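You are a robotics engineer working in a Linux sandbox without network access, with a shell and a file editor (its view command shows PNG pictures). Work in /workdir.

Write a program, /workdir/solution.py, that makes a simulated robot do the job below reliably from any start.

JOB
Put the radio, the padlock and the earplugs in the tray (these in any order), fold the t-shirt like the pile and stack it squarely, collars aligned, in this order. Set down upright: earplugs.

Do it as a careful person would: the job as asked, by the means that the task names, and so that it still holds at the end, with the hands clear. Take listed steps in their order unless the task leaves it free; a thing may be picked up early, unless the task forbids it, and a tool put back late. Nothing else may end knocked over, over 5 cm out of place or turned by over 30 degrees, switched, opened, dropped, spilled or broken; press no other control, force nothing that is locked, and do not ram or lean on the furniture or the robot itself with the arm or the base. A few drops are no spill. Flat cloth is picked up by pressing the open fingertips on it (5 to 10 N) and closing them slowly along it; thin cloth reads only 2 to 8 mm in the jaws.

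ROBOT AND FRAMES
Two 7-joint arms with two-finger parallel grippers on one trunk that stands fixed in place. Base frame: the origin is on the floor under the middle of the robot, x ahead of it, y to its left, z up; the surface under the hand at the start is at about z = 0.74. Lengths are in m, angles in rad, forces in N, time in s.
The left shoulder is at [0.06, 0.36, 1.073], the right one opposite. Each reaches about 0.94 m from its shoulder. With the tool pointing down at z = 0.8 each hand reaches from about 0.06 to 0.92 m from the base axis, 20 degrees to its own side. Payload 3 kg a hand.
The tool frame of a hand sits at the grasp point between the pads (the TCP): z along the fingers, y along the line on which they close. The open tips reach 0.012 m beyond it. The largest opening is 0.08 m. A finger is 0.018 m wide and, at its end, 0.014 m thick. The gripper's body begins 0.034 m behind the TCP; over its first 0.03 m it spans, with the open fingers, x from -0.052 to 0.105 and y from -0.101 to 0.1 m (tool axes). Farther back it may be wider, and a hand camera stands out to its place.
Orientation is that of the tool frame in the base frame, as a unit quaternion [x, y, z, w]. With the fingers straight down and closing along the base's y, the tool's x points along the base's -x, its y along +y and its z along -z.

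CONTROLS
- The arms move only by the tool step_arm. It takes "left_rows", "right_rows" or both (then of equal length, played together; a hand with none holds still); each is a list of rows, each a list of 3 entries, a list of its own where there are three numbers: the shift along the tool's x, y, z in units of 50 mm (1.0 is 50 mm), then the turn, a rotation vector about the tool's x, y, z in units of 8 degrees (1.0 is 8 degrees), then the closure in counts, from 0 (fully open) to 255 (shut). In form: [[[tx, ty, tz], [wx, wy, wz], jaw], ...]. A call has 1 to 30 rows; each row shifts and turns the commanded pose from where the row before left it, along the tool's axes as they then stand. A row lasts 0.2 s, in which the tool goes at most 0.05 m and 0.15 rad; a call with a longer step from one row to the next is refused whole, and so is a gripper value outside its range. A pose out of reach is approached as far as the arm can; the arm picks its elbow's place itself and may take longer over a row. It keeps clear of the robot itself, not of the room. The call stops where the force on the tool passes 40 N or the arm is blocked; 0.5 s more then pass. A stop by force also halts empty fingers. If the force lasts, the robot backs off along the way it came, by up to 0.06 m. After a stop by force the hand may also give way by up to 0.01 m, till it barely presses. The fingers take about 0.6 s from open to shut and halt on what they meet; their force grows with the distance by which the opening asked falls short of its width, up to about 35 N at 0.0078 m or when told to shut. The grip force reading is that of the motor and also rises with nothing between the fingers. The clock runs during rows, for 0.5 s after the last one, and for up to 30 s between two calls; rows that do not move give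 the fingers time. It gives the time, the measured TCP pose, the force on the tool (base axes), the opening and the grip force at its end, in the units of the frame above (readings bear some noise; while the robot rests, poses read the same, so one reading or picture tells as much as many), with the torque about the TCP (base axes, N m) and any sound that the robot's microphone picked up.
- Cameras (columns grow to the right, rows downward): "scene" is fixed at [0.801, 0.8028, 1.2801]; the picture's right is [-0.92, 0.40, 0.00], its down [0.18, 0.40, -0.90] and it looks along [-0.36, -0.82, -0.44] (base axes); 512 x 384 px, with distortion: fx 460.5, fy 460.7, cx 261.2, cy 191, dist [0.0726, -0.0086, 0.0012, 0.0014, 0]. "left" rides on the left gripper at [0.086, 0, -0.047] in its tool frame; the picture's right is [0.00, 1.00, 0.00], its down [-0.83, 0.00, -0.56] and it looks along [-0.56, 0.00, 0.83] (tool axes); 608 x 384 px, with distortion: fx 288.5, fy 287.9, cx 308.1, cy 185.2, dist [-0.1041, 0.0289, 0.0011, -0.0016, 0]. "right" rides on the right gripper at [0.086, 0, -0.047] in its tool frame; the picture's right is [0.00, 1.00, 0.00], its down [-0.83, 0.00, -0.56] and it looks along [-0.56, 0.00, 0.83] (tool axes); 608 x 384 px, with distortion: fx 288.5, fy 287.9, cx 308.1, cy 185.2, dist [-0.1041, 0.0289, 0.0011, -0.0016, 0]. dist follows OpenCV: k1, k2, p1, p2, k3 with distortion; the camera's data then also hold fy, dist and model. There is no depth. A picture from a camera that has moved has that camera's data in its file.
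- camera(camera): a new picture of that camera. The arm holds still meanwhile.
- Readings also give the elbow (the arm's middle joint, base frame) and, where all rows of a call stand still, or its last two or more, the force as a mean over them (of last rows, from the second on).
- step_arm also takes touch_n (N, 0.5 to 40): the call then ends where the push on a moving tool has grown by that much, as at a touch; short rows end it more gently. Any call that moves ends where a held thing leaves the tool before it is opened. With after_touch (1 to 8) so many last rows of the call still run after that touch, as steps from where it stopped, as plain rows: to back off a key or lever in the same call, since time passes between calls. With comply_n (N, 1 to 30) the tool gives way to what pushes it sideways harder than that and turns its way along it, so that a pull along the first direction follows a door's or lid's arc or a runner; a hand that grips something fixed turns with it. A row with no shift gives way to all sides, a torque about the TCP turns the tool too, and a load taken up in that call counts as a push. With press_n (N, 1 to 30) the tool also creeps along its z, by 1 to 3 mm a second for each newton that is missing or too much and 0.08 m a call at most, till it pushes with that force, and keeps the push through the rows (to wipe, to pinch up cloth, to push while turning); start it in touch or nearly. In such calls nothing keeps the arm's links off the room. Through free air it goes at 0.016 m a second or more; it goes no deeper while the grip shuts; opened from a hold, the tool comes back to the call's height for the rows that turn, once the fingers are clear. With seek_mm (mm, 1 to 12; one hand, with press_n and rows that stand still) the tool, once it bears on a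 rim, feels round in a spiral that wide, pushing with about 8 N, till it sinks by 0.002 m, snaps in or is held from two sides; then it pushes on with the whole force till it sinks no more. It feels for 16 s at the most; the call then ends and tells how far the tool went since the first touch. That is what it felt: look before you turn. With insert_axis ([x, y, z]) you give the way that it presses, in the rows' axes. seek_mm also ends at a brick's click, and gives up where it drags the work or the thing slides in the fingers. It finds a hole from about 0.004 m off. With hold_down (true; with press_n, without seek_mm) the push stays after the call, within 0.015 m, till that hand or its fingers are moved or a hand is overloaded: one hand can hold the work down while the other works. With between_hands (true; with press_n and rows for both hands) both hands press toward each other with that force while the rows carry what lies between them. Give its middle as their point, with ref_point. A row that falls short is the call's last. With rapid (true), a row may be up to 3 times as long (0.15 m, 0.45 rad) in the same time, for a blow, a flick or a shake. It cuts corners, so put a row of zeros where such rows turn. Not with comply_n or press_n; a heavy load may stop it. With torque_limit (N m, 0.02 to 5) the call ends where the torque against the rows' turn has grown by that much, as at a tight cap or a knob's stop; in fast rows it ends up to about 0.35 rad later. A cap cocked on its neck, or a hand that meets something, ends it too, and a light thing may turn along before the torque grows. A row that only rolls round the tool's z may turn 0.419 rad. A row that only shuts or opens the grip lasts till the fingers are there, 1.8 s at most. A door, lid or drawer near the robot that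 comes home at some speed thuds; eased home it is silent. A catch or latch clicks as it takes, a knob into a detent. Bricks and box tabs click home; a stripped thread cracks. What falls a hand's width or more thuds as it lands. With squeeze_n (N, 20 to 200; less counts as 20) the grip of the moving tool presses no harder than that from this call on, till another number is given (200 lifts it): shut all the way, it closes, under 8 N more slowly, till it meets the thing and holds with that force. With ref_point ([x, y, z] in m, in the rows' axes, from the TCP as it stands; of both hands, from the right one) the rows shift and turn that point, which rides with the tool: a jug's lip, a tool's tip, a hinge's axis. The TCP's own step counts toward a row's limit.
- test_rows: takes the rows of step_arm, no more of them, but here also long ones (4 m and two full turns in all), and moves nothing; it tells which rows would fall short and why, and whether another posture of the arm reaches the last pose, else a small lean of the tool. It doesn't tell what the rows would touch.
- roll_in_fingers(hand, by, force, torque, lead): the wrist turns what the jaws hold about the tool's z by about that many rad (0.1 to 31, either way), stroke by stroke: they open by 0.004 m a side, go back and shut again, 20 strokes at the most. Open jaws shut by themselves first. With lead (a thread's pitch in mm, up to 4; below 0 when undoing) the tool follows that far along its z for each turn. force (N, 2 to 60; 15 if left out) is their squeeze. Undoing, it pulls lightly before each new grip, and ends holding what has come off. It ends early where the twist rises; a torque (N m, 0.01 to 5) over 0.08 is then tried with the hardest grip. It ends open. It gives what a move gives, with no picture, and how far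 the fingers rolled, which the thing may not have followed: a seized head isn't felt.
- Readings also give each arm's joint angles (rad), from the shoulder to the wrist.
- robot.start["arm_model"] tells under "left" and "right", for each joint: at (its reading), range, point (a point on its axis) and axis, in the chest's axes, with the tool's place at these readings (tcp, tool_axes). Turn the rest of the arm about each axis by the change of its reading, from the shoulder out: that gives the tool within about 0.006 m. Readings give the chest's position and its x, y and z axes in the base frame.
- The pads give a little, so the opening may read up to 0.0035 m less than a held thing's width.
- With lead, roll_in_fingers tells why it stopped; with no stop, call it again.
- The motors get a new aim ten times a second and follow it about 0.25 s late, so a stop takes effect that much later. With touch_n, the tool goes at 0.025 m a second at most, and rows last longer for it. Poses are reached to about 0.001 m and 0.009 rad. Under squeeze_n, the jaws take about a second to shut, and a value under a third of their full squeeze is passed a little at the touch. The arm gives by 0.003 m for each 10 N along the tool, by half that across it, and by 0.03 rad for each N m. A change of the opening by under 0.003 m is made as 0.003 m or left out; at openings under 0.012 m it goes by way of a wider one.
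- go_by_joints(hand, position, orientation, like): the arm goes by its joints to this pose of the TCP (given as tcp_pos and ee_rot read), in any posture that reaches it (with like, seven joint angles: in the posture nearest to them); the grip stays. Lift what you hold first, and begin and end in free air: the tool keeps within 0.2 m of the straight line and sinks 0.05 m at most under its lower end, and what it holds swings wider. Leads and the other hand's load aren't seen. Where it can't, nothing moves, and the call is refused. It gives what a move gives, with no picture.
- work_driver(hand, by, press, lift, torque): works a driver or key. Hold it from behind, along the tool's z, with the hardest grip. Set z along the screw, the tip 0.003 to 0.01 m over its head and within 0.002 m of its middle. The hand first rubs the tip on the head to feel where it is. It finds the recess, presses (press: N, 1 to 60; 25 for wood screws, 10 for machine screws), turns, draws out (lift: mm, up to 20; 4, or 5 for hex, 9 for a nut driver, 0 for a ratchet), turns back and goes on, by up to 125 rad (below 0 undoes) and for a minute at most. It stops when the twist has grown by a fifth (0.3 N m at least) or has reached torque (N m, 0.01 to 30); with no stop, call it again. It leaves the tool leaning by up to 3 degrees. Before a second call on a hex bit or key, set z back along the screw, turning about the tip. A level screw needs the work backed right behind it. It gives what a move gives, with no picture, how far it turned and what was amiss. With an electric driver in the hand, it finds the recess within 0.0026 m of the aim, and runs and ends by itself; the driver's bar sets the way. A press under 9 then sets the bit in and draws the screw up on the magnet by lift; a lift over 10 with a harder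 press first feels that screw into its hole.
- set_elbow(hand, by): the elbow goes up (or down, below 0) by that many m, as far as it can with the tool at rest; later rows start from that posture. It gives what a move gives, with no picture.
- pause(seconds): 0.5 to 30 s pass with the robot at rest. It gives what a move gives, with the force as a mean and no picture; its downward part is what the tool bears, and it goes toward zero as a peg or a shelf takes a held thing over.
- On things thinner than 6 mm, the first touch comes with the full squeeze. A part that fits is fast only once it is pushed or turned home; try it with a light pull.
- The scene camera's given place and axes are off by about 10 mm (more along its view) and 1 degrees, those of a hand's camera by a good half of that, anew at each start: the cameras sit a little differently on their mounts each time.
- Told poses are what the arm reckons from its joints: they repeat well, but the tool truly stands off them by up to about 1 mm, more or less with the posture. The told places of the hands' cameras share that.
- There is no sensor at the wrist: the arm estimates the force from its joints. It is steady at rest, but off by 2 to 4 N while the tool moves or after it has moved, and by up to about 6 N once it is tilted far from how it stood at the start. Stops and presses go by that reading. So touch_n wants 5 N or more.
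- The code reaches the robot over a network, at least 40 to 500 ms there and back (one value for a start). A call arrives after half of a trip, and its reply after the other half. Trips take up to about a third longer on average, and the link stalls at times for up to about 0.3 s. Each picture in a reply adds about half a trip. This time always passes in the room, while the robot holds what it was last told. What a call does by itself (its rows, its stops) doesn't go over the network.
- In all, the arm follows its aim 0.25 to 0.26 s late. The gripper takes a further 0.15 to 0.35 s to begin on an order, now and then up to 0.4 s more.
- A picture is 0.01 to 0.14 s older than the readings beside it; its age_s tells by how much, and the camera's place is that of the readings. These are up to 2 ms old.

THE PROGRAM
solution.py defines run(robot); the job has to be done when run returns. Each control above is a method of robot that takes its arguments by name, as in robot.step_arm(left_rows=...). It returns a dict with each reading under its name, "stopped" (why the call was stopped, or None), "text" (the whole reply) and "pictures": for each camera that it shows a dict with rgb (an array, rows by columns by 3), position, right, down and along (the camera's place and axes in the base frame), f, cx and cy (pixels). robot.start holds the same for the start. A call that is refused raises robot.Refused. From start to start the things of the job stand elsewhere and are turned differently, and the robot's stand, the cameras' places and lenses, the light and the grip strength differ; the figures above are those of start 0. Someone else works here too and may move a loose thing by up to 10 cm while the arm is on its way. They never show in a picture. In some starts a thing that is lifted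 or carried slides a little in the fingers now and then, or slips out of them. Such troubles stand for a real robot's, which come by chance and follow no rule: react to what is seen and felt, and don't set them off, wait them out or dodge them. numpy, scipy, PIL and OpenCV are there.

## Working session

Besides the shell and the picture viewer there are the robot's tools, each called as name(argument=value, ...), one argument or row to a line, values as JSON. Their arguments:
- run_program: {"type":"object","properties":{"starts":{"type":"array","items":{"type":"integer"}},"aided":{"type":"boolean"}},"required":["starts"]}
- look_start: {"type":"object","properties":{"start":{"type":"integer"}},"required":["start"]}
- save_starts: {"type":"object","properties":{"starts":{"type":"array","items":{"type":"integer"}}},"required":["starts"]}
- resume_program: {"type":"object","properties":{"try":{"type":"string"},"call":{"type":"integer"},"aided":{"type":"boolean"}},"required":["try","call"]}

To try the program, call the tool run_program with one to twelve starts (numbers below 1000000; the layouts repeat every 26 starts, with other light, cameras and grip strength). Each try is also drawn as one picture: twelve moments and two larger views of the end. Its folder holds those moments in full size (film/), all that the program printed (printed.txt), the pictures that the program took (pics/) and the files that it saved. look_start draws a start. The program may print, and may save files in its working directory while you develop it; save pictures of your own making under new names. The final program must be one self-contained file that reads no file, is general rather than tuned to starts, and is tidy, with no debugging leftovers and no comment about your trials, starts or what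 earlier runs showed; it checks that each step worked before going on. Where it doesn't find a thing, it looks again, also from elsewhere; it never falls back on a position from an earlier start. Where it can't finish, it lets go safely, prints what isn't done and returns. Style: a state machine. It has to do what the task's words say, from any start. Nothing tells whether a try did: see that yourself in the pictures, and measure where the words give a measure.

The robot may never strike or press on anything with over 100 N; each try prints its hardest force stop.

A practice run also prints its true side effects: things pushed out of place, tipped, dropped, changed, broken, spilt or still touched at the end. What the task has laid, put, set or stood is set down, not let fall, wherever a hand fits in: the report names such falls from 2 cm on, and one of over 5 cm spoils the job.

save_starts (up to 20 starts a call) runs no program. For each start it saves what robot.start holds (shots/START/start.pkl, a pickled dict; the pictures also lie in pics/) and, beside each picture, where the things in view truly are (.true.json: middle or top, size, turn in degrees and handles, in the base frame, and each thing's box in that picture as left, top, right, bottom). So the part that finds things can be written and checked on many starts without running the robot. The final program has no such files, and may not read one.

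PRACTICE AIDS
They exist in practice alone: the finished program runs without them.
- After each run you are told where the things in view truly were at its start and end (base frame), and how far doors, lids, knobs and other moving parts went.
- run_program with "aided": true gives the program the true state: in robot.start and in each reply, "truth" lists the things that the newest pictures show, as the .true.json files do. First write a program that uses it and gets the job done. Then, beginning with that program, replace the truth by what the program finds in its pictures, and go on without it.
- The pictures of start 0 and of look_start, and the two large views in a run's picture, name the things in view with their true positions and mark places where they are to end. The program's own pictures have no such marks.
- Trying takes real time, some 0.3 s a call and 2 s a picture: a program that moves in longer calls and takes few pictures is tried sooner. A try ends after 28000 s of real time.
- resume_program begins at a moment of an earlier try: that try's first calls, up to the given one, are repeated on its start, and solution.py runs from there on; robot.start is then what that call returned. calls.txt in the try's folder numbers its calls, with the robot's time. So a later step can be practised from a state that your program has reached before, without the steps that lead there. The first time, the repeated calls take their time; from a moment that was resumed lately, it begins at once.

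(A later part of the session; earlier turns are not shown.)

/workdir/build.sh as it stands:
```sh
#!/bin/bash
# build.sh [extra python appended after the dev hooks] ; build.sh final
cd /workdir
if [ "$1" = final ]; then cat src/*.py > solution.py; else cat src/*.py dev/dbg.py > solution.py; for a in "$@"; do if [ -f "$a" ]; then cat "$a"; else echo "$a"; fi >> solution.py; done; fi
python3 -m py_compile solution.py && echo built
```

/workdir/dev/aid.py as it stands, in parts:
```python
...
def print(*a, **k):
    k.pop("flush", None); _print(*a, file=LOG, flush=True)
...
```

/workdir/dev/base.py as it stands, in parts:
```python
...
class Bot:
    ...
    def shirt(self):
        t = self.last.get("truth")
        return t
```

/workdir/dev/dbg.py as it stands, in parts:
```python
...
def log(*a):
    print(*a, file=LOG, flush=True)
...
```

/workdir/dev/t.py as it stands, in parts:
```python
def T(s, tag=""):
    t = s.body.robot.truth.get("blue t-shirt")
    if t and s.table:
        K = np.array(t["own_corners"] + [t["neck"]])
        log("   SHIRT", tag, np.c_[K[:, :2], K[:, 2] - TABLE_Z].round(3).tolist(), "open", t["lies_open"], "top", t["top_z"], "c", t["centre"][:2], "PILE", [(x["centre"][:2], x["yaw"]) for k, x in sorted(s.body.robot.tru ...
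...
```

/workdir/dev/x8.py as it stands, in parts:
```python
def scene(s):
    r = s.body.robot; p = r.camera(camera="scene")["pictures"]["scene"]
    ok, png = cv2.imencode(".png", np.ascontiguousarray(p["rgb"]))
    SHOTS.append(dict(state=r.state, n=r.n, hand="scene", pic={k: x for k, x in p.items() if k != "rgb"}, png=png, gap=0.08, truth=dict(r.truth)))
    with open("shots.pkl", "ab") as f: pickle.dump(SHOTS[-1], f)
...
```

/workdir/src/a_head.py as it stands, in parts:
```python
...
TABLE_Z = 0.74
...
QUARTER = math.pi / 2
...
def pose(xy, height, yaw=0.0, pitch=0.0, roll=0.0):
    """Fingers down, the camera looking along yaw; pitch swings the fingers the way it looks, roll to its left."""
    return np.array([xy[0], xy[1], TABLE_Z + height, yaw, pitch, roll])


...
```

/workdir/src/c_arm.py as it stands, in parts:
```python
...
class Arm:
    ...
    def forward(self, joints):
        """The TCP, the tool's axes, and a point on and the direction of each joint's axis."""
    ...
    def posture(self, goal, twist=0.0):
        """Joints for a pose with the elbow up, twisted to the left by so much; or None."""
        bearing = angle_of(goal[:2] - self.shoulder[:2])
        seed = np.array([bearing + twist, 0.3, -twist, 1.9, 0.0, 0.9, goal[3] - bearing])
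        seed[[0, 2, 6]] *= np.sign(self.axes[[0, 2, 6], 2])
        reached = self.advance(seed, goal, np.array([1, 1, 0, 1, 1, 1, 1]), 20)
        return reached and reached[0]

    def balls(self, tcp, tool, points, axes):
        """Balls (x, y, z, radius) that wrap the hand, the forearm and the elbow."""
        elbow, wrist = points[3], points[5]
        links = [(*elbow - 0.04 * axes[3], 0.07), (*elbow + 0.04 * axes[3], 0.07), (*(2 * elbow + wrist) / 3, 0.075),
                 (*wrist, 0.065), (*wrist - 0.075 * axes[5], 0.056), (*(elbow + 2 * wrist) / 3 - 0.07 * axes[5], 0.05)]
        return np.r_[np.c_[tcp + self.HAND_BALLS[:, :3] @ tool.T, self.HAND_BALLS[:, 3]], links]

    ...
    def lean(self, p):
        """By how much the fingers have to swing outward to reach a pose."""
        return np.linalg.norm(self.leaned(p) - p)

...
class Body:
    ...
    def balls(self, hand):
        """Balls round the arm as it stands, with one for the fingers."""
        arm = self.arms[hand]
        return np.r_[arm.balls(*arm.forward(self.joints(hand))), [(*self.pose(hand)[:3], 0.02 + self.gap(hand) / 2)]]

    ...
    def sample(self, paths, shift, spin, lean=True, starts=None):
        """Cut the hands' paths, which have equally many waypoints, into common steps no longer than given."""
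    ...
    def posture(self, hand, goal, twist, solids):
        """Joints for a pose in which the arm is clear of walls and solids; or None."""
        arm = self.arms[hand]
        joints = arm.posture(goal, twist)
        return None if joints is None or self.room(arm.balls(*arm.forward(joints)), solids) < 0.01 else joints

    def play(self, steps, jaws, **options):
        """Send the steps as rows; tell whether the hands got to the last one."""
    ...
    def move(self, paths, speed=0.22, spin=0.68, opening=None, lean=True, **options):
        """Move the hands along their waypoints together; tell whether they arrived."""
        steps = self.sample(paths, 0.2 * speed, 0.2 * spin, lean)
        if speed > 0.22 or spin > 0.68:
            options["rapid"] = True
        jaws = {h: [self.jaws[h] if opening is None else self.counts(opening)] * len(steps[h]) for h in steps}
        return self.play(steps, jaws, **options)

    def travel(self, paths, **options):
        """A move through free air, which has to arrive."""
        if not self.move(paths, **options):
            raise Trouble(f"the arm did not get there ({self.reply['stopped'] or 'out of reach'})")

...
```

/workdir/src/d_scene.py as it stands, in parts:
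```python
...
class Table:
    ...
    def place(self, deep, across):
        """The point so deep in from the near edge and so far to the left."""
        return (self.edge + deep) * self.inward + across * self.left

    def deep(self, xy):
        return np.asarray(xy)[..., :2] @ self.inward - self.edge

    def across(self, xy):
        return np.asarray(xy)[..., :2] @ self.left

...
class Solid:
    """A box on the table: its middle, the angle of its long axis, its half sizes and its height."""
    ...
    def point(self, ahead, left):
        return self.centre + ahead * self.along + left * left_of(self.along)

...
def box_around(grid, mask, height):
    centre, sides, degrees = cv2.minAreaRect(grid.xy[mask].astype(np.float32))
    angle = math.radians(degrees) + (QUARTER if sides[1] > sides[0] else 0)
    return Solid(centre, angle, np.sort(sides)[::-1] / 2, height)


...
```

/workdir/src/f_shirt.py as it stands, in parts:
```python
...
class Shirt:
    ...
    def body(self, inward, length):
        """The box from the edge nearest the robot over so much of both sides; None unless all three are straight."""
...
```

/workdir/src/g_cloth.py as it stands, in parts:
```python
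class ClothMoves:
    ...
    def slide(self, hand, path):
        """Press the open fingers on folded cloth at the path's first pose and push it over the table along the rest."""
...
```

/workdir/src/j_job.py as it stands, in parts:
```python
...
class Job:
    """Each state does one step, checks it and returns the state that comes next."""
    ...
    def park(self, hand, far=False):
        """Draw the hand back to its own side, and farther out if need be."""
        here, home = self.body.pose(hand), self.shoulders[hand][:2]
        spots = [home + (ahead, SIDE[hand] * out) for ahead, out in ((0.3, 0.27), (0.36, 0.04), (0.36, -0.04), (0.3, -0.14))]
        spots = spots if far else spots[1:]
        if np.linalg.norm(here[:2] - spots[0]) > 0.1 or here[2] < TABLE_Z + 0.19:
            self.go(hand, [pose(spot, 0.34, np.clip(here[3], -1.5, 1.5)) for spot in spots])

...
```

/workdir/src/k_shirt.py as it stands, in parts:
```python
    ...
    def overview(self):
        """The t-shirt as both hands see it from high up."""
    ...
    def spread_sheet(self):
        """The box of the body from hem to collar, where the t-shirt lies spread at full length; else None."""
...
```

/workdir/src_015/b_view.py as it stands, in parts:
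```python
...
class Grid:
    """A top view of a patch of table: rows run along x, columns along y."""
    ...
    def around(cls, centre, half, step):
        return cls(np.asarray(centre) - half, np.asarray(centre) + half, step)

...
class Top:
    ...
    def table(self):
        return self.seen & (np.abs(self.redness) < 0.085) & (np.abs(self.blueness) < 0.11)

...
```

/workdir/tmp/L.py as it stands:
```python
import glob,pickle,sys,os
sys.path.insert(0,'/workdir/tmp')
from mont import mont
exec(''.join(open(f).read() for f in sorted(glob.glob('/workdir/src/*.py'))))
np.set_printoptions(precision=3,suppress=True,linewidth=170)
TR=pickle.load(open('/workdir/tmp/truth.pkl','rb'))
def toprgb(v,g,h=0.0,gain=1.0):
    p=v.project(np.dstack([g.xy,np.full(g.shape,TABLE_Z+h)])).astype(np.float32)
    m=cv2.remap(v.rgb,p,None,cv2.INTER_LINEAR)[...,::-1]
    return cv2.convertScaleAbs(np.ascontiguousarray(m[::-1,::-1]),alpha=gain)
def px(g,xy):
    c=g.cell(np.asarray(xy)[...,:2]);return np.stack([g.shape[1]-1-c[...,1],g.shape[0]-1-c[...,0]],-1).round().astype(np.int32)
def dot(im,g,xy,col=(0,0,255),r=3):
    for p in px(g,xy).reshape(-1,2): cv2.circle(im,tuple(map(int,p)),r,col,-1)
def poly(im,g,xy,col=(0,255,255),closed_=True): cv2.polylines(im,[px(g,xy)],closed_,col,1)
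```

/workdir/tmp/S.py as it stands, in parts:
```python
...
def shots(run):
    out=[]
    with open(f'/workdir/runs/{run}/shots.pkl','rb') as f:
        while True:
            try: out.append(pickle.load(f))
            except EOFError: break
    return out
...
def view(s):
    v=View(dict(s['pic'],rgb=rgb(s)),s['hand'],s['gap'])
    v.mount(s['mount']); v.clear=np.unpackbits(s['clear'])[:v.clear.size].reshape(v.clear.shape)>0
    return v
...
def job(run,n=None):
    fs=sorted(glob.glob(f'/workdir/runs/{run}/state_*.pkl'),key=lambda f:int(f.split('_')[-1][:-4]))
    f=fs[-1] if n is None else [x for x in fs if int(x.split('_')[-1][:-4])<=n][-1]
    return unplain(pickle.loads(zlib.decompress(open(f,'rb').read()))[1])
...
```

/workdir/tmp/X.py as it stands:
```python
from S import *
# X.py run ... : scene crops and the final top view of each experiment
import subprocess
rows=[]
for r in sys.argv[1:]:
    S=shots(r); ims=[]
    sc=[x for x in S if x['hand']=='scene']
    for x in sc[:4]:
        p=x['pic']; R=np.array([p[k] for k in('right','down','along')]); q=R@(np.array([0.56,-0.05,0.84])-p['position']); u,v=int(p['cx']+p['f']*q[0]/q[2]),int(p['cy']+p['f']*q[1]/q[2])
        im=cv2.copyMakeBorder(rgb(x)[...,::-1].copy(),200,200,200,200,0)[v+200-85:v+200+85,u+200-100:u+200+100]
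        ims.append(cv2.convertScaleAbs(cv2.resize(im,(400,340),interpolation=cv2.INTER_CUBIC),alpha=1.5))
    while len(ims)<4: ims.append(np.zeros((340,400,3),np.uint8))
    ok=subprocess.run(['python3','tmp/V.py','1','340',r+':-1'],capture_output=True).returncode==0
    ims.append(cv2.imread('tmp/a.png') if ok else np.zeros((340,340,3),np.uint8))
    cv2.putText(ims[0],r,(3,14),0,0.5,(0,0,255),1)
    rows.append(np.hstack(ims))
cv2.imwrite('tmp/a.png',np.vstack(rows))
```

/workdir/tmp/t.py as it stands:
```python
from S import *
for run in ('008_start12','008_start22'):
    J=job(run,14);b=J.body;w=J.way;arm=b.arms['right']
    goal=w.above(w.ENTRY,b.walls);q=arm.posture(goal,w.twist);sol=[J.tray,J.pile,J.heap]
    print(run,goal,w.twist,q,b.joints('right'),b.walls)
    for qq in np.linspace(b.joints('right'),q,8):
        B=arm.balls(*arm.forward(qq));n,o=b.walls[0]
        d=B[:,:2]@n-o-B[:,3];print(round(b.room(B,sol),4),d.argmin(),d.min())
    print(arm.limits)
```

View /workdir/tmp/a.png

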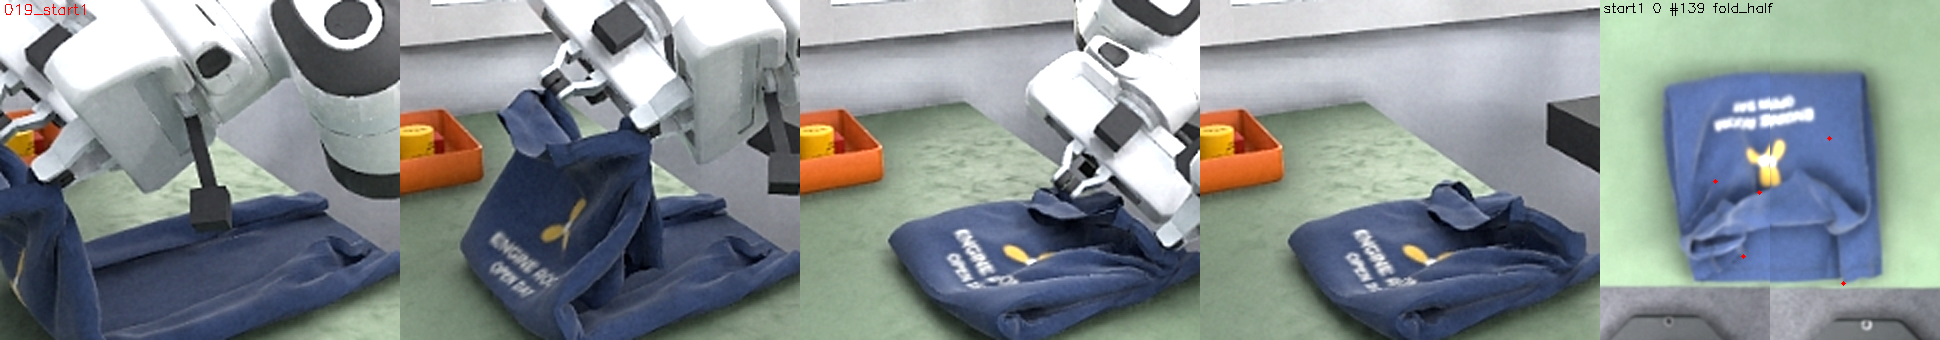

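```bash
cd /workdir && export PYTHONPATH=$PYTHONPATH:tmp; grep -n -A10 "def collar_grips" src_015/k_shirt.py; for r in runs/015_start{1,10,11} runs/016_start{1,5,9}; do echo $r; grep -B2 -A5 "STATE fold_half" $r/log.txt | grep -E "SHIRT|press_n|n=(1[6-9]|2.) " | cut -c1-170; done; for r in 015_start1 015_start10 015_start11 016_start1 016_start5 016_start9; do python3 - <<EOF
from S import *
S=[x for x in shots("$r") if x['hand']!='scene' and x['state'] in ('read_shirt','line_up','check_stack','stack','fold_side','fold_half')]
groups=[]
for x in S:
    if groups and x['n']==groups[-1][-1]['n']+1 and x['hand']!=groups[-1][-1]['hand']: groups[-1].append(x)
    else: groups.append([x])
i=[k for k,G in enumerate(groups) if G[0]['state']=='line_up'][0]
print("$r:%d..%d"%(i-2,i),end=' ')
EOF
done > tmp/args; cat tmp/args; python3 tmp/V.py 4 420 $(cat tmp/args)
```

```text
161:    def collar_grips(self, shift):
162-        """For each hand a grip on its corner at the strip's collar end, were the strip shifted by so much."""
163-        sheet, grips = self.sheet, {}
164-        for hand in HANDS:
165-            out = heading(sheet.angle + SIDE[hand] * 0.6)
166-            grip = self.shirt.corner(heading(sheet.angle + SIDE[hand] * 0.75)) - 0.028 * out + shift
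167-            grips[hand] = pose(grip, 0.017, angle_of(out) - SIDE[hand] * QUARTER, 0.2), out
168-        return grips
169-
170-    def fold_half(self):
171-        """Fold the collar end of the strip over onto its hem, once it lies where both hands reach that end."""
runs/015_start1
   SHIRT -> fold_half [[0.394, -0.142, 0.019], [0.371, 0.061, -0.017], [0.668, 0.032, 0.011], [0.687, -0.031, 0.007], [0.82, -0.016, 0.002]] open 0.53 top 0.786 c [0.605,
  #128 [229.3|1017] step n=2  l:[0.794 0.053 0.762] g30.0 F[-1.  1.  2.] r:[ 0.814 -0.102  0.763] g30.0 F[0. 0. 0.] 
  #129 [232.1|1040] step n=11 {'press_n': 7} l:[0.784 0.043 0.758] g3.4 F[1. 3. 7.] r:[ 0.803 -0.093  0.758] g2.8 F[-0.  2.  8.] 
  #130 [236.7|1077] step n=20  l:[0.382 0.016 0.77 ] g3.4 F[-1. -0.  1.] r:[ 0.402 -0.152  0.771] g2.8 F[1. 2. 1.] 
runs/015_start10
   SHIRT -> fold_half [[0.366, -0.078, 0.006], [0.387, 0.119, -0.001], [0.685, 0.04, 0.01], [0.689, 0.017, 0.007], [0.828, 0.037, 0.002]] open 0.56 top 0.774 c [0.611, 0.
  #137 [239.3|963] step n=2  l:[0.795 0.123 0.759] g30.1 F[-2. -1.  3.] r:[ 0.812 -0.057  0.76 ] g30.4 F[ 1. -0.  2.] 
  #138 [242.1|982] step n=11 {'press_n': 7} l:[0.785 0.113 0.758] g3.8 F[-1.  2.  6.] r:[ 0.801 -0.05   0.759] g3.5 F[-2. -2.  6.] 
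  #139 [246.8|1019] step n=20  l:[0.386 0.083 0.773] g3.5 F[-2. -1.  2.] r:[ 0.399 -0.086  0.773] g3.5 F[-1.  1.  3.] 
runs/015_start11
   SHIRT -> fold_half [[0.397, -0.072, 0.018], [0.393, 0.121, 0.002], [0.663, 0.143, 0.018], [0.689, 0.039, 0.011], [0.811, 0.072, 0.002]] open 0.54 top 0.779 c [0.597, 0
  #143 [253.9|961] step n=2  l:[0.768 0.157 0.761] g30.5 F[ 0. -1. -1.] r:[ 0.798 -0.021  0.76 ] g29.7 F[-1. -1.  2.] 
  #144 [256.8|980] step n=11 {'press_n': 7} l:[0.76  0.146 0.758] g4.1 F[-1.  3.  8.] r:[ 0.785 -0.015  0.758] g2.4 F[ 0. -2.  6.] 
  #145 [262.2|1021] step n=20  l:[0.368 0.088 0.771] g4.1 F[ 0. -1. -0.] r:[ 0.398 -0.077  0.772] g2.4 F[-1. -1.  1.] 
runs/016_start1
   SHIRT -> fold_half [[0.398, -0.105, 0.013], [0.425, -0.004, 0.018], [0.741, -0.009, 0.016], [0.742, -0.052, 0.027], [0.87, -0.034, 0.002]] open 0.56 top 0.78 c [0.651,
  #128 [227.7|939] step n=2  l:[0.838 0.067 0.761] g29.7 F[-1.  1.  4.] r:[ 0.841 -0.135  0.76 ] g30.2 F[1. 0. 2.] 
  #129 [230.5|956] step n=11 {'press_n': 7} l:[0.827 0.057 0.76 ] g3.1 F[-1.  2.  8.] r:[ 0.83  -0.126  0.759] g3.1 F[ 2. -1.  7.] 
  #130 [235.7|990] step n=20  l:[0.441 0.034 0.772] g2.8 F[-1.  0.  2.] r:[ 0.461 -0.148  0.771] g2.8 F[1. 1. 1.] 
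runs/016_start5
   SHIRT -> fold_half [[0.42, -0.088, 0.013], [0.43, 0.037, 0.016], [0.77, 0.086, 0.028], [0.735, -0.003, 0.02], [0.871, 0.005, 0.002]] open 0.54 top 0.774 c [0.654, 0.00
  #139 [258.0|1043] step n=2  l:[0.847 0.097 0.761] g30.3 F[-3. -2.  8.] r:[ 0.845 -0.087  0.762] g30.3 F[-0. -2.  3.] 
  #140 [260.8|1059] step n=11 {'press_n': 7} l:[0.836 0.089 0.759] g3.0 F[-2.  0.  7.] r:[ 0.834 -0.078  0.76 ] g0.0 F[ 0. -2.  6.] 
   SHIRT -> fold_half [[0.409, -0.092, 0.014], [0.415, 0.037, 0.015], [0.759, 0.085, 0.029], [0.725, 0.0, 0.02], [0.862, 0.003, 0.002]] open 0.54 top 0.774 c [0.642, 0.00
  #158 [289.3|1156] step n=2  l:[0.831 0.098 0.76 ] g30.3 F[ 2. -2.  4.] r:[ 0.833 -0.081  0.761] g30.3 F[ 1. -2.  2.] 
  #159 [292.1|1174] step n=11 {'press_n': 7} l:[0.82  0.09  0.759] g3.3 F[ 2. -0.  6.] r:[ 0.822 -0.071  0.759] g0.0 F[-0. -3.  8.] 
   SHIRT -> fold_half [[0.41, -0.093, 0.014], [0.417, 0.037, 0.015], [0.759, 0.084, 0.029], [0.726, 0.0, 0.018], [0.861, 0.004, 0.002]] open 0.54 top 0.773 c [0.643, 0.00
  #168 [306.4|1224] step n=2  l:[0.823 0.096 0.759] g30.3 F[ 2. -3.  2.] r:[ 0.826 -0.082  0.76 ] g30.3 F[ 2. -1.  2.] 
  #169 [309.2|1242] step n=11 {'press_n': 7} l:[0.811 0.087 0.758] g3.6 F[ 0. -1.  7.] r:[ 0.815 -0.074  0.759] g2.1 F[ 0. -4.  7.] 
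  #170 [313.4|1275] step n=18  l:[0.457 0.089 0.772] g3.6 F[ 0. -1.  4.] r:[ 0.45  -0.072  0.772] g2.1 F[-0. -1.  3.] 
runs/016_start9
   SHIRT -> fold_half [[0.344, -0.186, -0.022], [0.376, -0.126, 0.003], [0.697, -0.082, 0.024], [0.685, -0.154, 0.008], [0.816, -0.124, 0.002]] open 0.5 top 0.779 c [0.59
  #138 [244.4|999] step n=2  l:[ 0.788 -0.032  0.763] g30.2 F[-2. -1.  1.] r:[ 0.784 -0.217  0.762] g30.0 F[0. 0. 1.] 
  #139 [247.7|1019] step n=11 {'press_n': 7} l:[ 0.778 -0.042  0.76 ] g2.9 F[-0.  0.  7.] r:[ 0.773 -0.208  0.757] g2.7 F[ 1. -2.  8.] 
  #140 [252.1|1050] step n=19  l:[ 0.439 -0.058  0.774] g2.9 F[-0. -1.  2.] r:[ 0.462 -0.223  0.771] g2.7 F[-1.  0.  1.] 
015_start1:6..8 015_start10:6..8 015_start11:6..8 016_start1:6..8 016_start5:9..11 016_start9:7..9 
```

View /workdir/tmp/a.png

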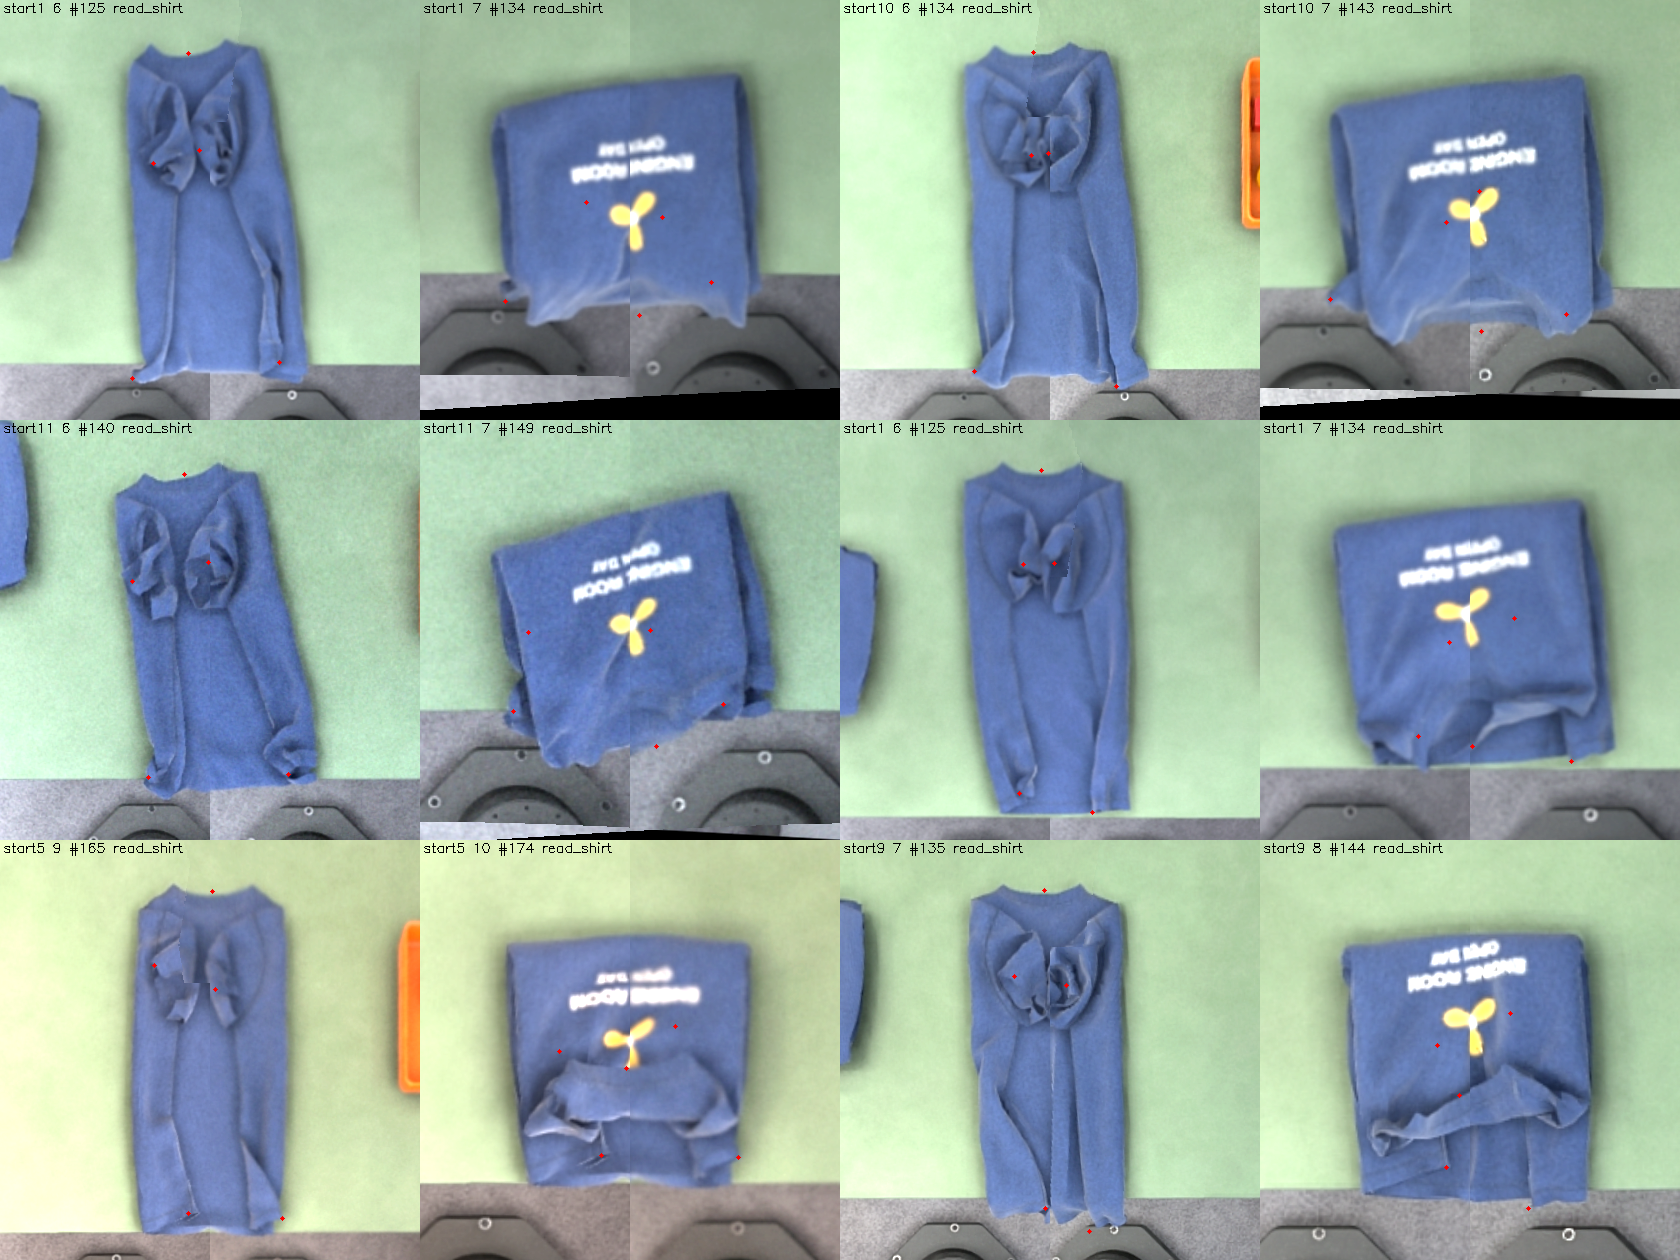

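```bash
cd /workdir && cat >> dev/x8.py <<'EOF'
def xdip(s):
    b = s.body; p = s.packet or box_around(s.shirt.grid, s.shirt.mask, 0.03)
    s.park("right")
    far = s.table.deep(s.shirt.outline).max(); near = s.table.deep(s.shirt.outline).min()
    a = s.table.place(far - 0.06, s.table.across(p.centre)); yaw = s.table.yaw
    b.travel({"left": [pose(a, 0.14, yaw), pose(a, 0.07, yaw)]}, speed=0.35, spin=1.6, opening=0.08)
    b.move({"left": [pose(a, 0.024, yaw)]}, speed=0.15)
    for d in (-near - 0.05, -near - 0.085, 0.02):
        here = b.pose("left")
        steps = [here] * 2 + b.sample({"left": [pose(a + d * s.table.inward, here[2] - TABLE_Z, yaw)]}, 0.025, 0.14)["left"]
        b.play({"left": steps}, {"left": [0] * len(steps)}, press_n=4); scene(s)
    b.robot.state = "fold_half"
    s.shirt = s.overview(); scene(s); T(s, "dipped")
    return "finish"
Job.xdip = xdip
EOF
./build.sh dev/t.py dev/x8.py 'RESUME=("016_start1",126,"xfold")' 'XBASE=21' 'XNEXT="xdip"' 'XS=[dict(over=0.015,legs=[(0,8)])]'; sed -i 's/for x in sc\[:4\]/for x in sc[-4:]/' tmp/X.py
```

```text
built
```

resume_program(
  try="016_start1",
  call=126,
  aided=true,
)

```text
start 1: the program ran to its end; ended at 256 s after 25 calls; force stops 0; side effects: none; picture: runs/021_start1/film.png
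truly, at the start (base frame, m): radio middle [0.486, -0.376, 0.755], turned -168.0 degrees; shirt tray top [0.69, -0.45, 0.744], turned -90.0 degrees; padlock middle [0.588, -0.174, 0.75], turned -59.0 degrees; earplugs middle [0.466, 0.152, 0.762], turned -84.0 degrees; blue t-shirt middle [0.709, -0.026, 0.77], its own corners (two of the hem, then the upper outer ends) [[0.642, 0.02, 0.742], [0.688, -0.049, 0.744], [0.668, -0.102, 0.741], [0.687, 0.077, 0.741]], the middle of its top edge [0.793, -0.083, 0.749], 17% lying open; tray middle [0.69, -0.45, 0.76], turned -90.0 degrees; folded blue t-shirt middle [0.652, 0.3, 0.771], turned -98.0 degrees; folded blue t-shirt middle [0.661, 0.295, 0.75], turned -101.0 degrees
truly, at the end (base frame, m): radio middle [0.726, -0.457, 0.759], turned 180.0 degrees; shirt tray top [0.69, -0.45, 0.744], turned -90.0 degrees; padlock middle [0.645, -0.485, 0.754], turned -90.0 degrees; earplugs middle [0.645, -0.434, 0.766], turned -39.0 degrees; blue t-shirt middle [0.509, -0.063, 0.752], its own corners (two of the hem, then the upper outer ends) [[0.413, -0.153, 0.753], [0.419, -0.021, 0.752], [0.474, -0.039, 0.752], [0.553, -0.145, 0.749]], the middle of its top edge [0.388, -0.083, 0.741], 30% lying open
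Not done: the t-shirt not folded and stacked
```

```bash
cd /workdir && export PYTHONPATH=$PYTHONPATH:tmp; cat runs/021_start1/log.txt | cut -c1-260 | head -60; python3 tmp/V.py 2 400 021_start1; cp tmp/a.png tmp/b.png; python3 tmp/X.py 021_start1; python3 -c "
import cv2,numpy as np
a=cv2.imread('tmp/a.png');b=cv2.imread('tmp/b.png');cv2.imwrite('tmp/a.png',np.vstack([a,cv2.copyMakeBorder(b,0,0,0,a.shape[1]-b.shape[1],0)]))"
```

```text
STATE xfold after #126 cpu 0.4
{'dir': 0.6, 'lat': None, 'deep': 0.032, 'open': 0.028, 'pitch': 0.2, 'land': 0.085, 'over': 0.015, 'h': 0.035, 'lift': 0.75, 'tilt': [0, 0, 0, 0, 0, 0, 0, 0], 'speed': 0.17, 'legs': [(0, 8)]} /workdir/runs/021_start1
grip left [ 0.823  0.053  0.757 -0.912  0.2    0.   ] [0.194 0.088] 0.18798828125
grip right [ 0.825 -0.125  0.757  1.029  0.2    0.   ] [ 0.186 -0.089] 0.0732421875
  #127 [227.2|4] step n=8 {'rapid': True} l:[0.834 0.062 0.8  ] g27.7 F[-1.  1.  0.] r:[ 0.837 -0.132  0.8  ] g28.3 F[-0.  2. -1.] 
  #128 [228.9|11] step n=2  l:[0.834 0.062 0.762] g27.7 F[-0.  1.  2.] r:[ 0.838 -0.132  0.762] g28.3 F[2. 0. 0.] 
  #129 [231.7|29] step n=11 {'press_n': 7} l:[0.824 0.053 0.76 ] g3.1 F[0. 2. 7.] r:[ 0.828 -0.123  0.759] g1.7 F[2. 1. 8.] 
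  #130 [236.2|64] step n=20 {'rapid': True} l:[0.42  0.023 0.772] g3.1 F[-0.  3.  1.] r:[ 0.438 -0.141  0.771] g1.7 F[1. 1. 1.] 
  #132 [237.5|75] step n=3  l:[0.42  0.024 0.775] g30.2 F[-1.  2. -1.] r:[ 0.438 -0.142  0.774] g29.7 F[1. 2. 0.] 
  #133 [239.5|85] step n=3  l:[0.421 0.023 0.87 ] g30.2 F[-1.  0.  1.] r:[ 0.438 -0.142  0.87 ] g29.7 F[ 0.  0. -1.] 
  #134 [241.3|87] step n=5 {'rapid': True} l:[0.519 0.106 1.191] g79.8 F[-1.  2.  0.] r:[ 0.518 -0.275  1.19 ] g79.8 F[ 0.  2. -1.] 
  #135 look left shot 1
  #136 look right shot 2
   SHIRT folded [[0.397, -0.139, 0.02], [0.422, -0.006, 0.012], [0.474, -0.028, 0.012], [0.534, -0.143, 0.009], [0.479, -0.043, 0.033]] open 0.27 top 0.79 c [0.505, -0.056] PILE [([0.644, 0.3], -94.0), ([0.661, 0.297], -100.0)]
STATE xdip after #137 cpu 1.0
  #138 [244.2|92] go_b n= {'hand': 'right'} l:[0.52  0.105 1.19 ] g79.8 F[-1.  1. -0.] r:[ 0.42  -0.4    1.081] g79.8 F[ 0.  2. -1.] 
  #139 [246.3|94] step n=7 {'rapid': True} l:[ 0.562 -0.06   0.81 ] g79.8 F[-0.  2. -1.] 
  #140 [247.4|98] step n=2  l:[ 0.562 -0.06   0.765] g79.8 F[-1.  1.  0.] 
  #141 [249.0|108] step n=5 {'press_n': 4} l:[ 0.508 -0.06   0.761] g79.8 F[-1.  0.  4.] 
  #143 [250.6|124] step n=4 {'press_n': 4} l:[ 0.472 -0.059  0.761] g79.8 F[-0.  1.  4.] 
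  #145 [252.7|141] step n=7 {'press_n': 4} l:[ 0.58  -0.06   0.761] g79.5 F[-2.  0.  3.] 
  #147 [254.0|149] step n=3  l:[ 0.58  -0.06   0.868] g79.8 F[0. 2. 0.] 
  #148 [255.9|151] step n=5 {'rapid': True} l:[0.519 0.105 1.19 ] g79.8 F[-0.  0.  0.] r:[ 0.518 -0.275  1.19 ] g79.8 F[ 1.  0. -1.] 
  #149 look left shot 7
  #150 look right shot 8
   SHIRT dipped [[0.413, -0.153, 0.013], [0.419, -0.021, 0.012], [0.474, -0.039, 0.012], [0.553, -0.145, 0.009], [0.388, -0.083, 0.001]] open 0.3 top 0.784 c [0.509, -0.063] PILE [([0.644, 0.3], -94.0), ([0.661, 0.297], -100.0)]
```

View /workdir/tmp/a.png

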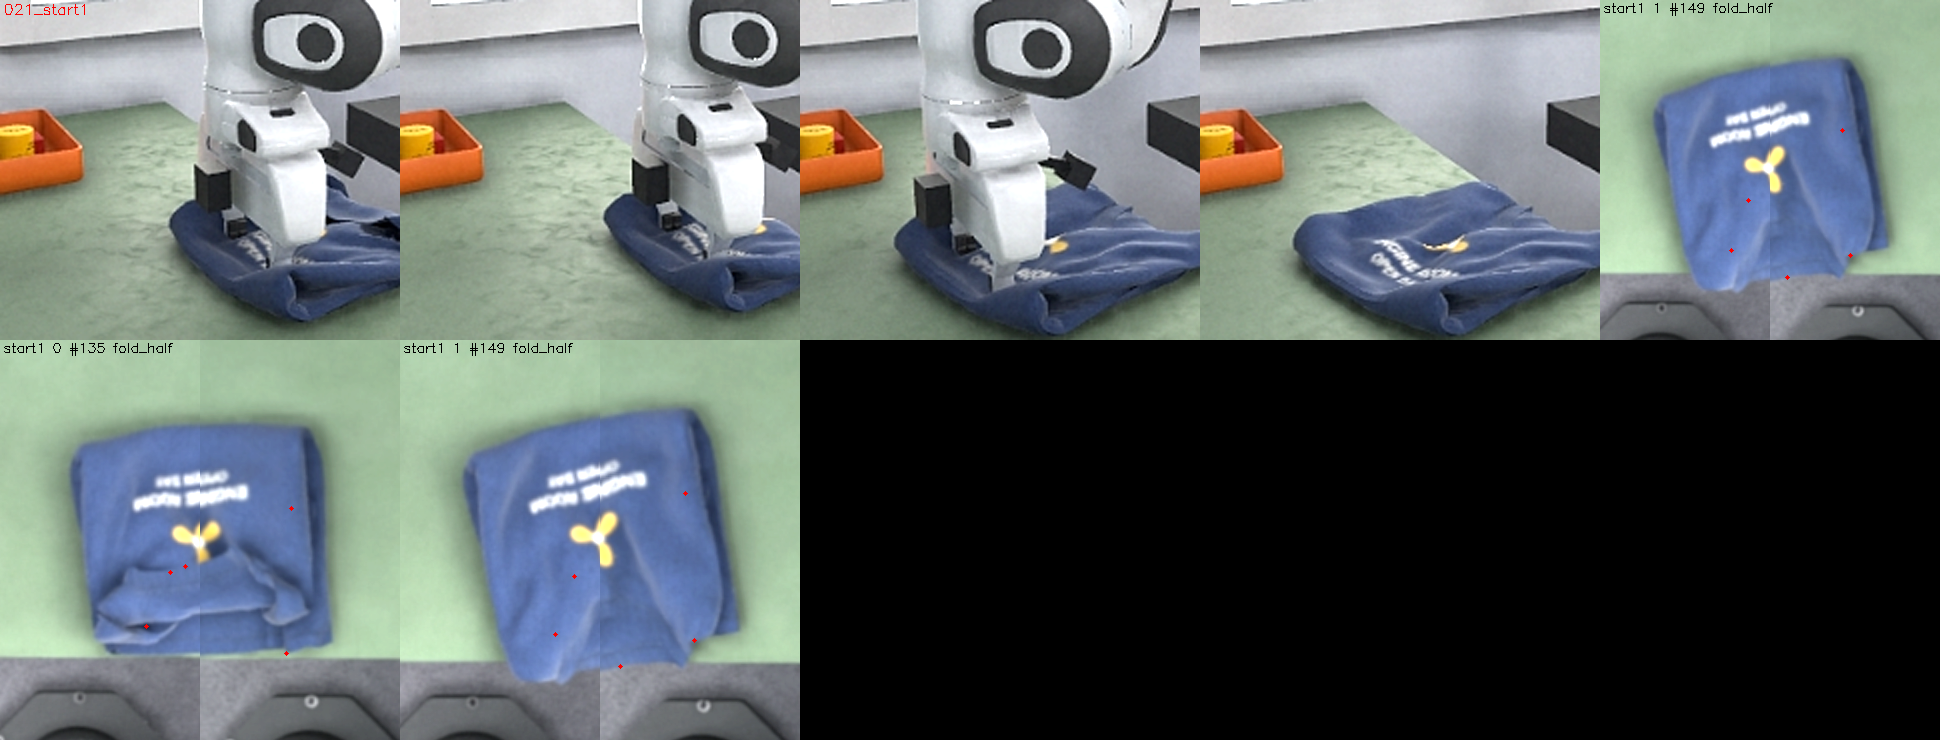

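```bash
cd /workdir && export PYTHONPATH=$PYTHONPATH:tmp; cat > tmp/r9.py <<'EOF'
from S import *
j=job('016_start1',126); arms=j.body.arms
def clear(L,R):
    bl=arms['left'].balls(*arms['left'].forward(arms['left'].posture(L))); br=arms['right'].balls(*arms['right'].forward(arms['right'].posture(R)))
    return (np.linalg.norm(bl[:,None,:3]-br[None,:,:3],axis=-1)-bl[:,None,3]-br[None,:,3]).min()
for d in (0,0.3,0.45,0.6):
  for pitch in (0.2,0.3,0.38):
    out=[]
    for y in (0.06,0.0,-0.06):
        x=0.9
        while arms['left'].lean(pose((x,y),0.017,d-QUARTER,pitch))>0: x-=0.002
        out.append(round(x,3))
    print(d,pitch,out,[round(clear(pose((0.75,w),0.017,d-QUARTER,pitch),pose((0.75,-w),0.017,QUARTER-d,pitch)),3) for w in (0.052,0.06,0.07,0.08)])
EOF
python3 tmp/r9.py; python3 - <<'EOF'
import sys; sys.path.insert(0,'tmp')
from S import *
S=shots('018_start1'); V=[view(x) for x in S[:2]]
g=Grid.around((0.8,-0.04),0.13,0.0003)
im=toprgb(V[0],g,0.004); im=cv2.convertScaleAbs(im,alpha=1.6)
for x in np.arange(0.7,0.92,0.02):
    for y in np.arange(-0.16,0.1,0.02): dot(im,g,np.array([[x,y]]),(0,0,255),1)
cv2.imwrite('tmp/a.png',im)
EOF
```

```text
0 0.2 [0.784, 0.758, 0.728] [np.float64(0.017), np.float64(0.033), np.float64(0.053), np.float64(0.073)]
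0 0.3 [0.788, 0.766, 0.736] [np.float64(0.03), np.float64(0.046), np.float64(0.066), np.float64(0.086)]
0 0.38 [0.792, 0.77, 0.742] [np.float64(0.04), np.float64(0.056), np.float64(0.076), np.float64(0.096)]
0.3 0.2 [0.794, 0.768, 0.738] [np.float64(0.007), np.float64(0.023), np.float64(0.043), np.float64(0.063)]
0.3 0.3 [0.804, 0.78, 0.75] [np.float64(0.017), np.float64(0.033), np.float64(0.053), np.float64(0.073)]
0.3 0.38 [0.81, 0.788, 0.76] [np.float64(0.024), np.float64(0.04), np.float64(0.06), np.float64(0.08)]
0.45 0.2 [0.798, 0.772, 0.742] [np.float64(-0.016), np.float64(-0.001), np.float64(0.019), np.float64(0.039)]
0.45 0.3 [0.81, 0.786, 0.756] [np.float64(-0.006), np.float64(0.01), np.float64(0.029), np.float64(0.049)]
0.45 0.38 [0.818, 0.796, 0.766] [np.float64(0.0), np.float64(0.016), np.float64(0.036), np.float64(0.056)]
0.6 0.2 [0.802, 0.776, 0.744] [np.float64(-0.03), np.float64(-0.022), np.float64(-0.002), np.float64(0.018)]
0.6 0.3 [0.814, 0.79, 0.76] [np.float64(-0.029), np.float64(-0.013), np.float64(0.007), np.float64(0.027)]
0.6 0.38 [0.824, 0.8, 0.772] [np.float64(-0.022), np.float64(-0.006), np.float64(0.014), np.float64(0.034)]
```

View /workdir/tmp/a.png

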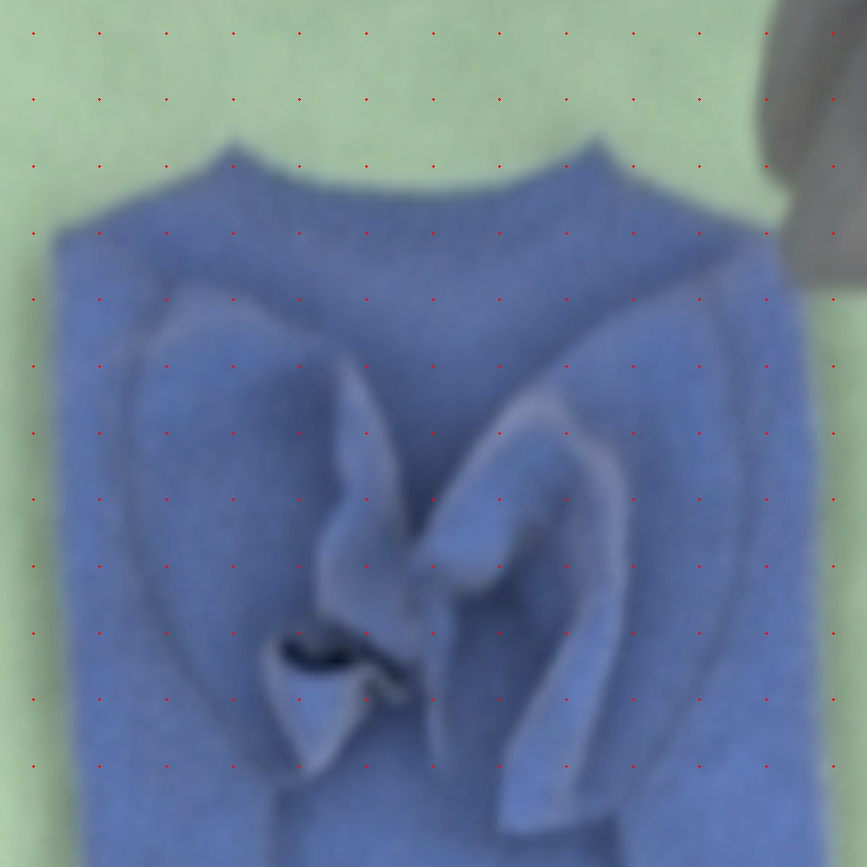

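```bash
cd /workdir && cat >> dev/x8.py <<'EOF'
def xback(s):
    sheet = s.sheet; a = sheet.point(-0.09, 0); shift = np.array([-0.07, 0.025]); yaw = sheet.angle
    s.park("left")
    s.cloth.slide("right", [pose(a, 0, yaw), pose(a + shift, 0, yaw)])
    s.sheet = Solid(sheet.centre + shift, sheet.angle, sheet.half, 0.0)
    s.body.robot.state = "fold_half"
    s.shirt = s.overview(); s.sheet = s.spread_sheet(); T(s, "back"); log(s.sheet.centre, s.sheet.angle, s.sheet.half)
    return "xfold"
Job.xback = xback
def xin(s):
    a = s.table.place(s.table.deep(s.shirt.outline).max() - 0.08, s.table.across(s.shirt.centre)); yaw = s.table.yaw
    s.park("right")
    s.cloth.slide("left", [pose(a, 0, yaw), pose(a + 0.1 * s.table.inward, 0, yaw)])
    s.body.robot.state = "fold_half"
    s.shirt = s.overview(); scene(s); T(s, "in")
    return "finish"
Job.xin = xin
EOF
./build.sh dev/t.py dev/x8.py 'RESUME=("016_start1",126,"xback")' 'XBASE=22' 'XNEXT="xin"' 'XS=[dict(lat=0.054,dir=0.0,deep=0.034,open=0.026,pitch=0.25,land=None,over=0.005)]'; cat > tmp/xx.sh <<'EOF'
#!/bin/bash
export PYTHONPATH=$PYTHONPATH:tmp; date; grep -v " look " runs/$1/log.txt | cut -c1-230 | head -${2:-60}; python3 tmp/V.py 4 480 $1; cp tmp/a.png tmp/b.png; python3 tmp/X.py $1; python3 -c "
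import cv2,numpy as np
a=cv2.imread('tmp/a.png');b=cv2.imread('tmp/b.png');cv2.imwrite('tmp/a.png',np.vstack([a,cv2.copyMakeBorder(b,0,0,0,a.shape[1]-b.shape[1],0)]))"
EOF
chmod +x tmp/xx.sh; sed -i 's/for x in sc\[-4:\]/for x in sc[:4]/' tmp/X.py
```

```text
built
```

resume_program(
  try="016_start1",
  call=126,
  aided=true,
)

```text
start 1: the program ran to its end; ended at 242 s after 11 calls; force stops 0; side effects: shirt is still touched; picture: runs/022_start1/film.png
truly, at the start (base frame, m): radio middle [0.486, -0.376, 0.755], turned -168.0 degrees; shirt tray top [0.69, -0.45, 0.744], turned -90.0 degrees; padlock middle [0.588, -0.174, 0.75], turned -59.0 degrees; earplugs middle [0.466, 0.152, 0.762], turned -84.0 degrees; blue t-shirt middle [0.709, -0.026, 0.77], its own corners (two of the hem, then the upper outer ends) [[0.642, 0.02, 0.742], [0.688, -0.049, 0.744], [0.668, -0.102, 0.741], [0.687, 0.077, 0.741]], the middle of its top edge [0.793, -0.083, 0.749], 17% lying open; tray middle [0.69, -0.45, 0.76], turned -90.0 degrees; folded blue t-shirt middle [0.652, 0.3, 0.771], turned -98.0 degrees; folded blue t-shirt middle [0.661, 0.295, 0.75], turned -101.0 degrees
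truly, at the end (base frame, m): radio middle [0.726, -0.457, 0.759], turned 180.0 degrees; shirt tray top [0.69, -0.45, 0.744], turned -90.0 degrees; padlock middle [0.645, -0.485, 0.754], turned -90.0 degrees; earplugs middle [0.645, -0.434, 0.766], turned -39.0 degrees; blue t-shirt middle [0.591, -0.023, 0.745], its own corners (two of the hem, then the upper outer ends) [[0.355, -0.073, 0.72], [0.362, -0.002, 0.732], [0.681, 0.011, 0.756], [0.682, -0.032, 0.766]], the middle of its top edge [0.805, -0.019, 0.742], 53% lying open; folded blue t-shirt middle [0.661, 0.297, 0.75], turned -100.0 degrees; folded blue t-shirt middle [0.644, 0.3, 0.771], turned -94.0 degrees; tray middle [0.69, -0.45, 0.76], turned -90.0 degrees
Not done: the t-shirt not folded and stacked
```

```bash
cd /workdir && tmp/xx.sh 022_start1
```

```text
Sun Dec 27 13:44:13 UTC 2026
STATE xback after #126 cpu 0.6
  #127 [226.6|4] go_b n= {'hand': 'left'} l:[0.419 0.4   1.079] g80.1 F[-0.  1.  1.] r:[ 0.519 -0.274  1.19 ] g79.5 F[-0.  1. -1.] 
  #128 [228.5|5] step n=7 {'rapid': True} r:[ 0.546 -0.058  0.811] g79.5 F[ 1.  0. -1.] 
  #129 [229.7|9] step n=2  r:[ 0.545 -0.058  0.763] g79.5 F[ 0.  1. -0.] 
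  #130 [231.4|20] step n=6 {'press_n': 4} r:[ 0.476 -0.033  0.756] g79.5 F[2. 1. 2.] 
  #131 [232.6|27] step n=3  r:[ 0.476 -0.032  0.877] g79.5 F[ 0.  2. -0.] 
  #132 [235.0|32] step n=5 {'rapid': True} l:[0.518 0.107 1.191] g80.1 F[-2.  1.  0.] r:[ 0.518 -0.273  1.19 ] g79.5 F[ 1.  0. -1.] 
   SHIRT back [[0.355, -0.073, -0.02], [0.363, -0.002, -0.009], [0.68, 0.012, 0.016], [0.682, -0.031, 0.026], [0.81, -0.013, 0.002]] open 0.53 top 0.78 c [0.591, -0.023] PILE [([0.644, 0.3], -94.0), ([0.661, 0.297], -100.0)]
[ 0.584 -0.025] 0.06270236614146235 [0.235 0.176]
STATE xfold after #134 cpu 1.2
{'dir': 0.0, 'lat': 0.054, 'deep': 0.034, 'open': 0.026, 'pitch': 0.25, 'land': None, 'over': 0.005, 'h': 0.035, 'lift': 0.75, 'tilt': [0, 0, 0, 0, 0, 0, 0, 0], 'speed': 0.17, 'legs': [(0, 3), (3, 5), (5, 8)]} /workdir/runs/022_st
grip left [ 0.785  0.04   0.757 -1.508  0.25   0.   ] [0.205 0.054] 0.08544921875000001
grip right [ 0.782 -0.068  0.757  1.633  0.25   0.   ] [ 0.196 -0.054] 0.04394531249999999
  #135 [237.8|36] step n=8 {'rapid': True} l:[0.799 0.041 0.803] g26.0 F[-0.  1.  0.] r:[ 0.796 -0.07   0.802] g25.5 F[ 1. -0.  0.] 
  #136 [239.6|44] step n=2  l:[0.798 0.039 0.759] g26.0 F[-1.  1.  1.] r:[ 0.794 -0.07   0.759] g25.5 F[ 1. -0. -0.] 
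  #137 [242.4|63] step n=11 {'press_n': 7} l:[0.786 0.036 0.757] g0.0 F[0. 2. 6.] r:[ 0.784 -0.07   0.757] g2.2 F[1. 0. 8.] 
TROUBLE xfold the fingers took no cloth
```

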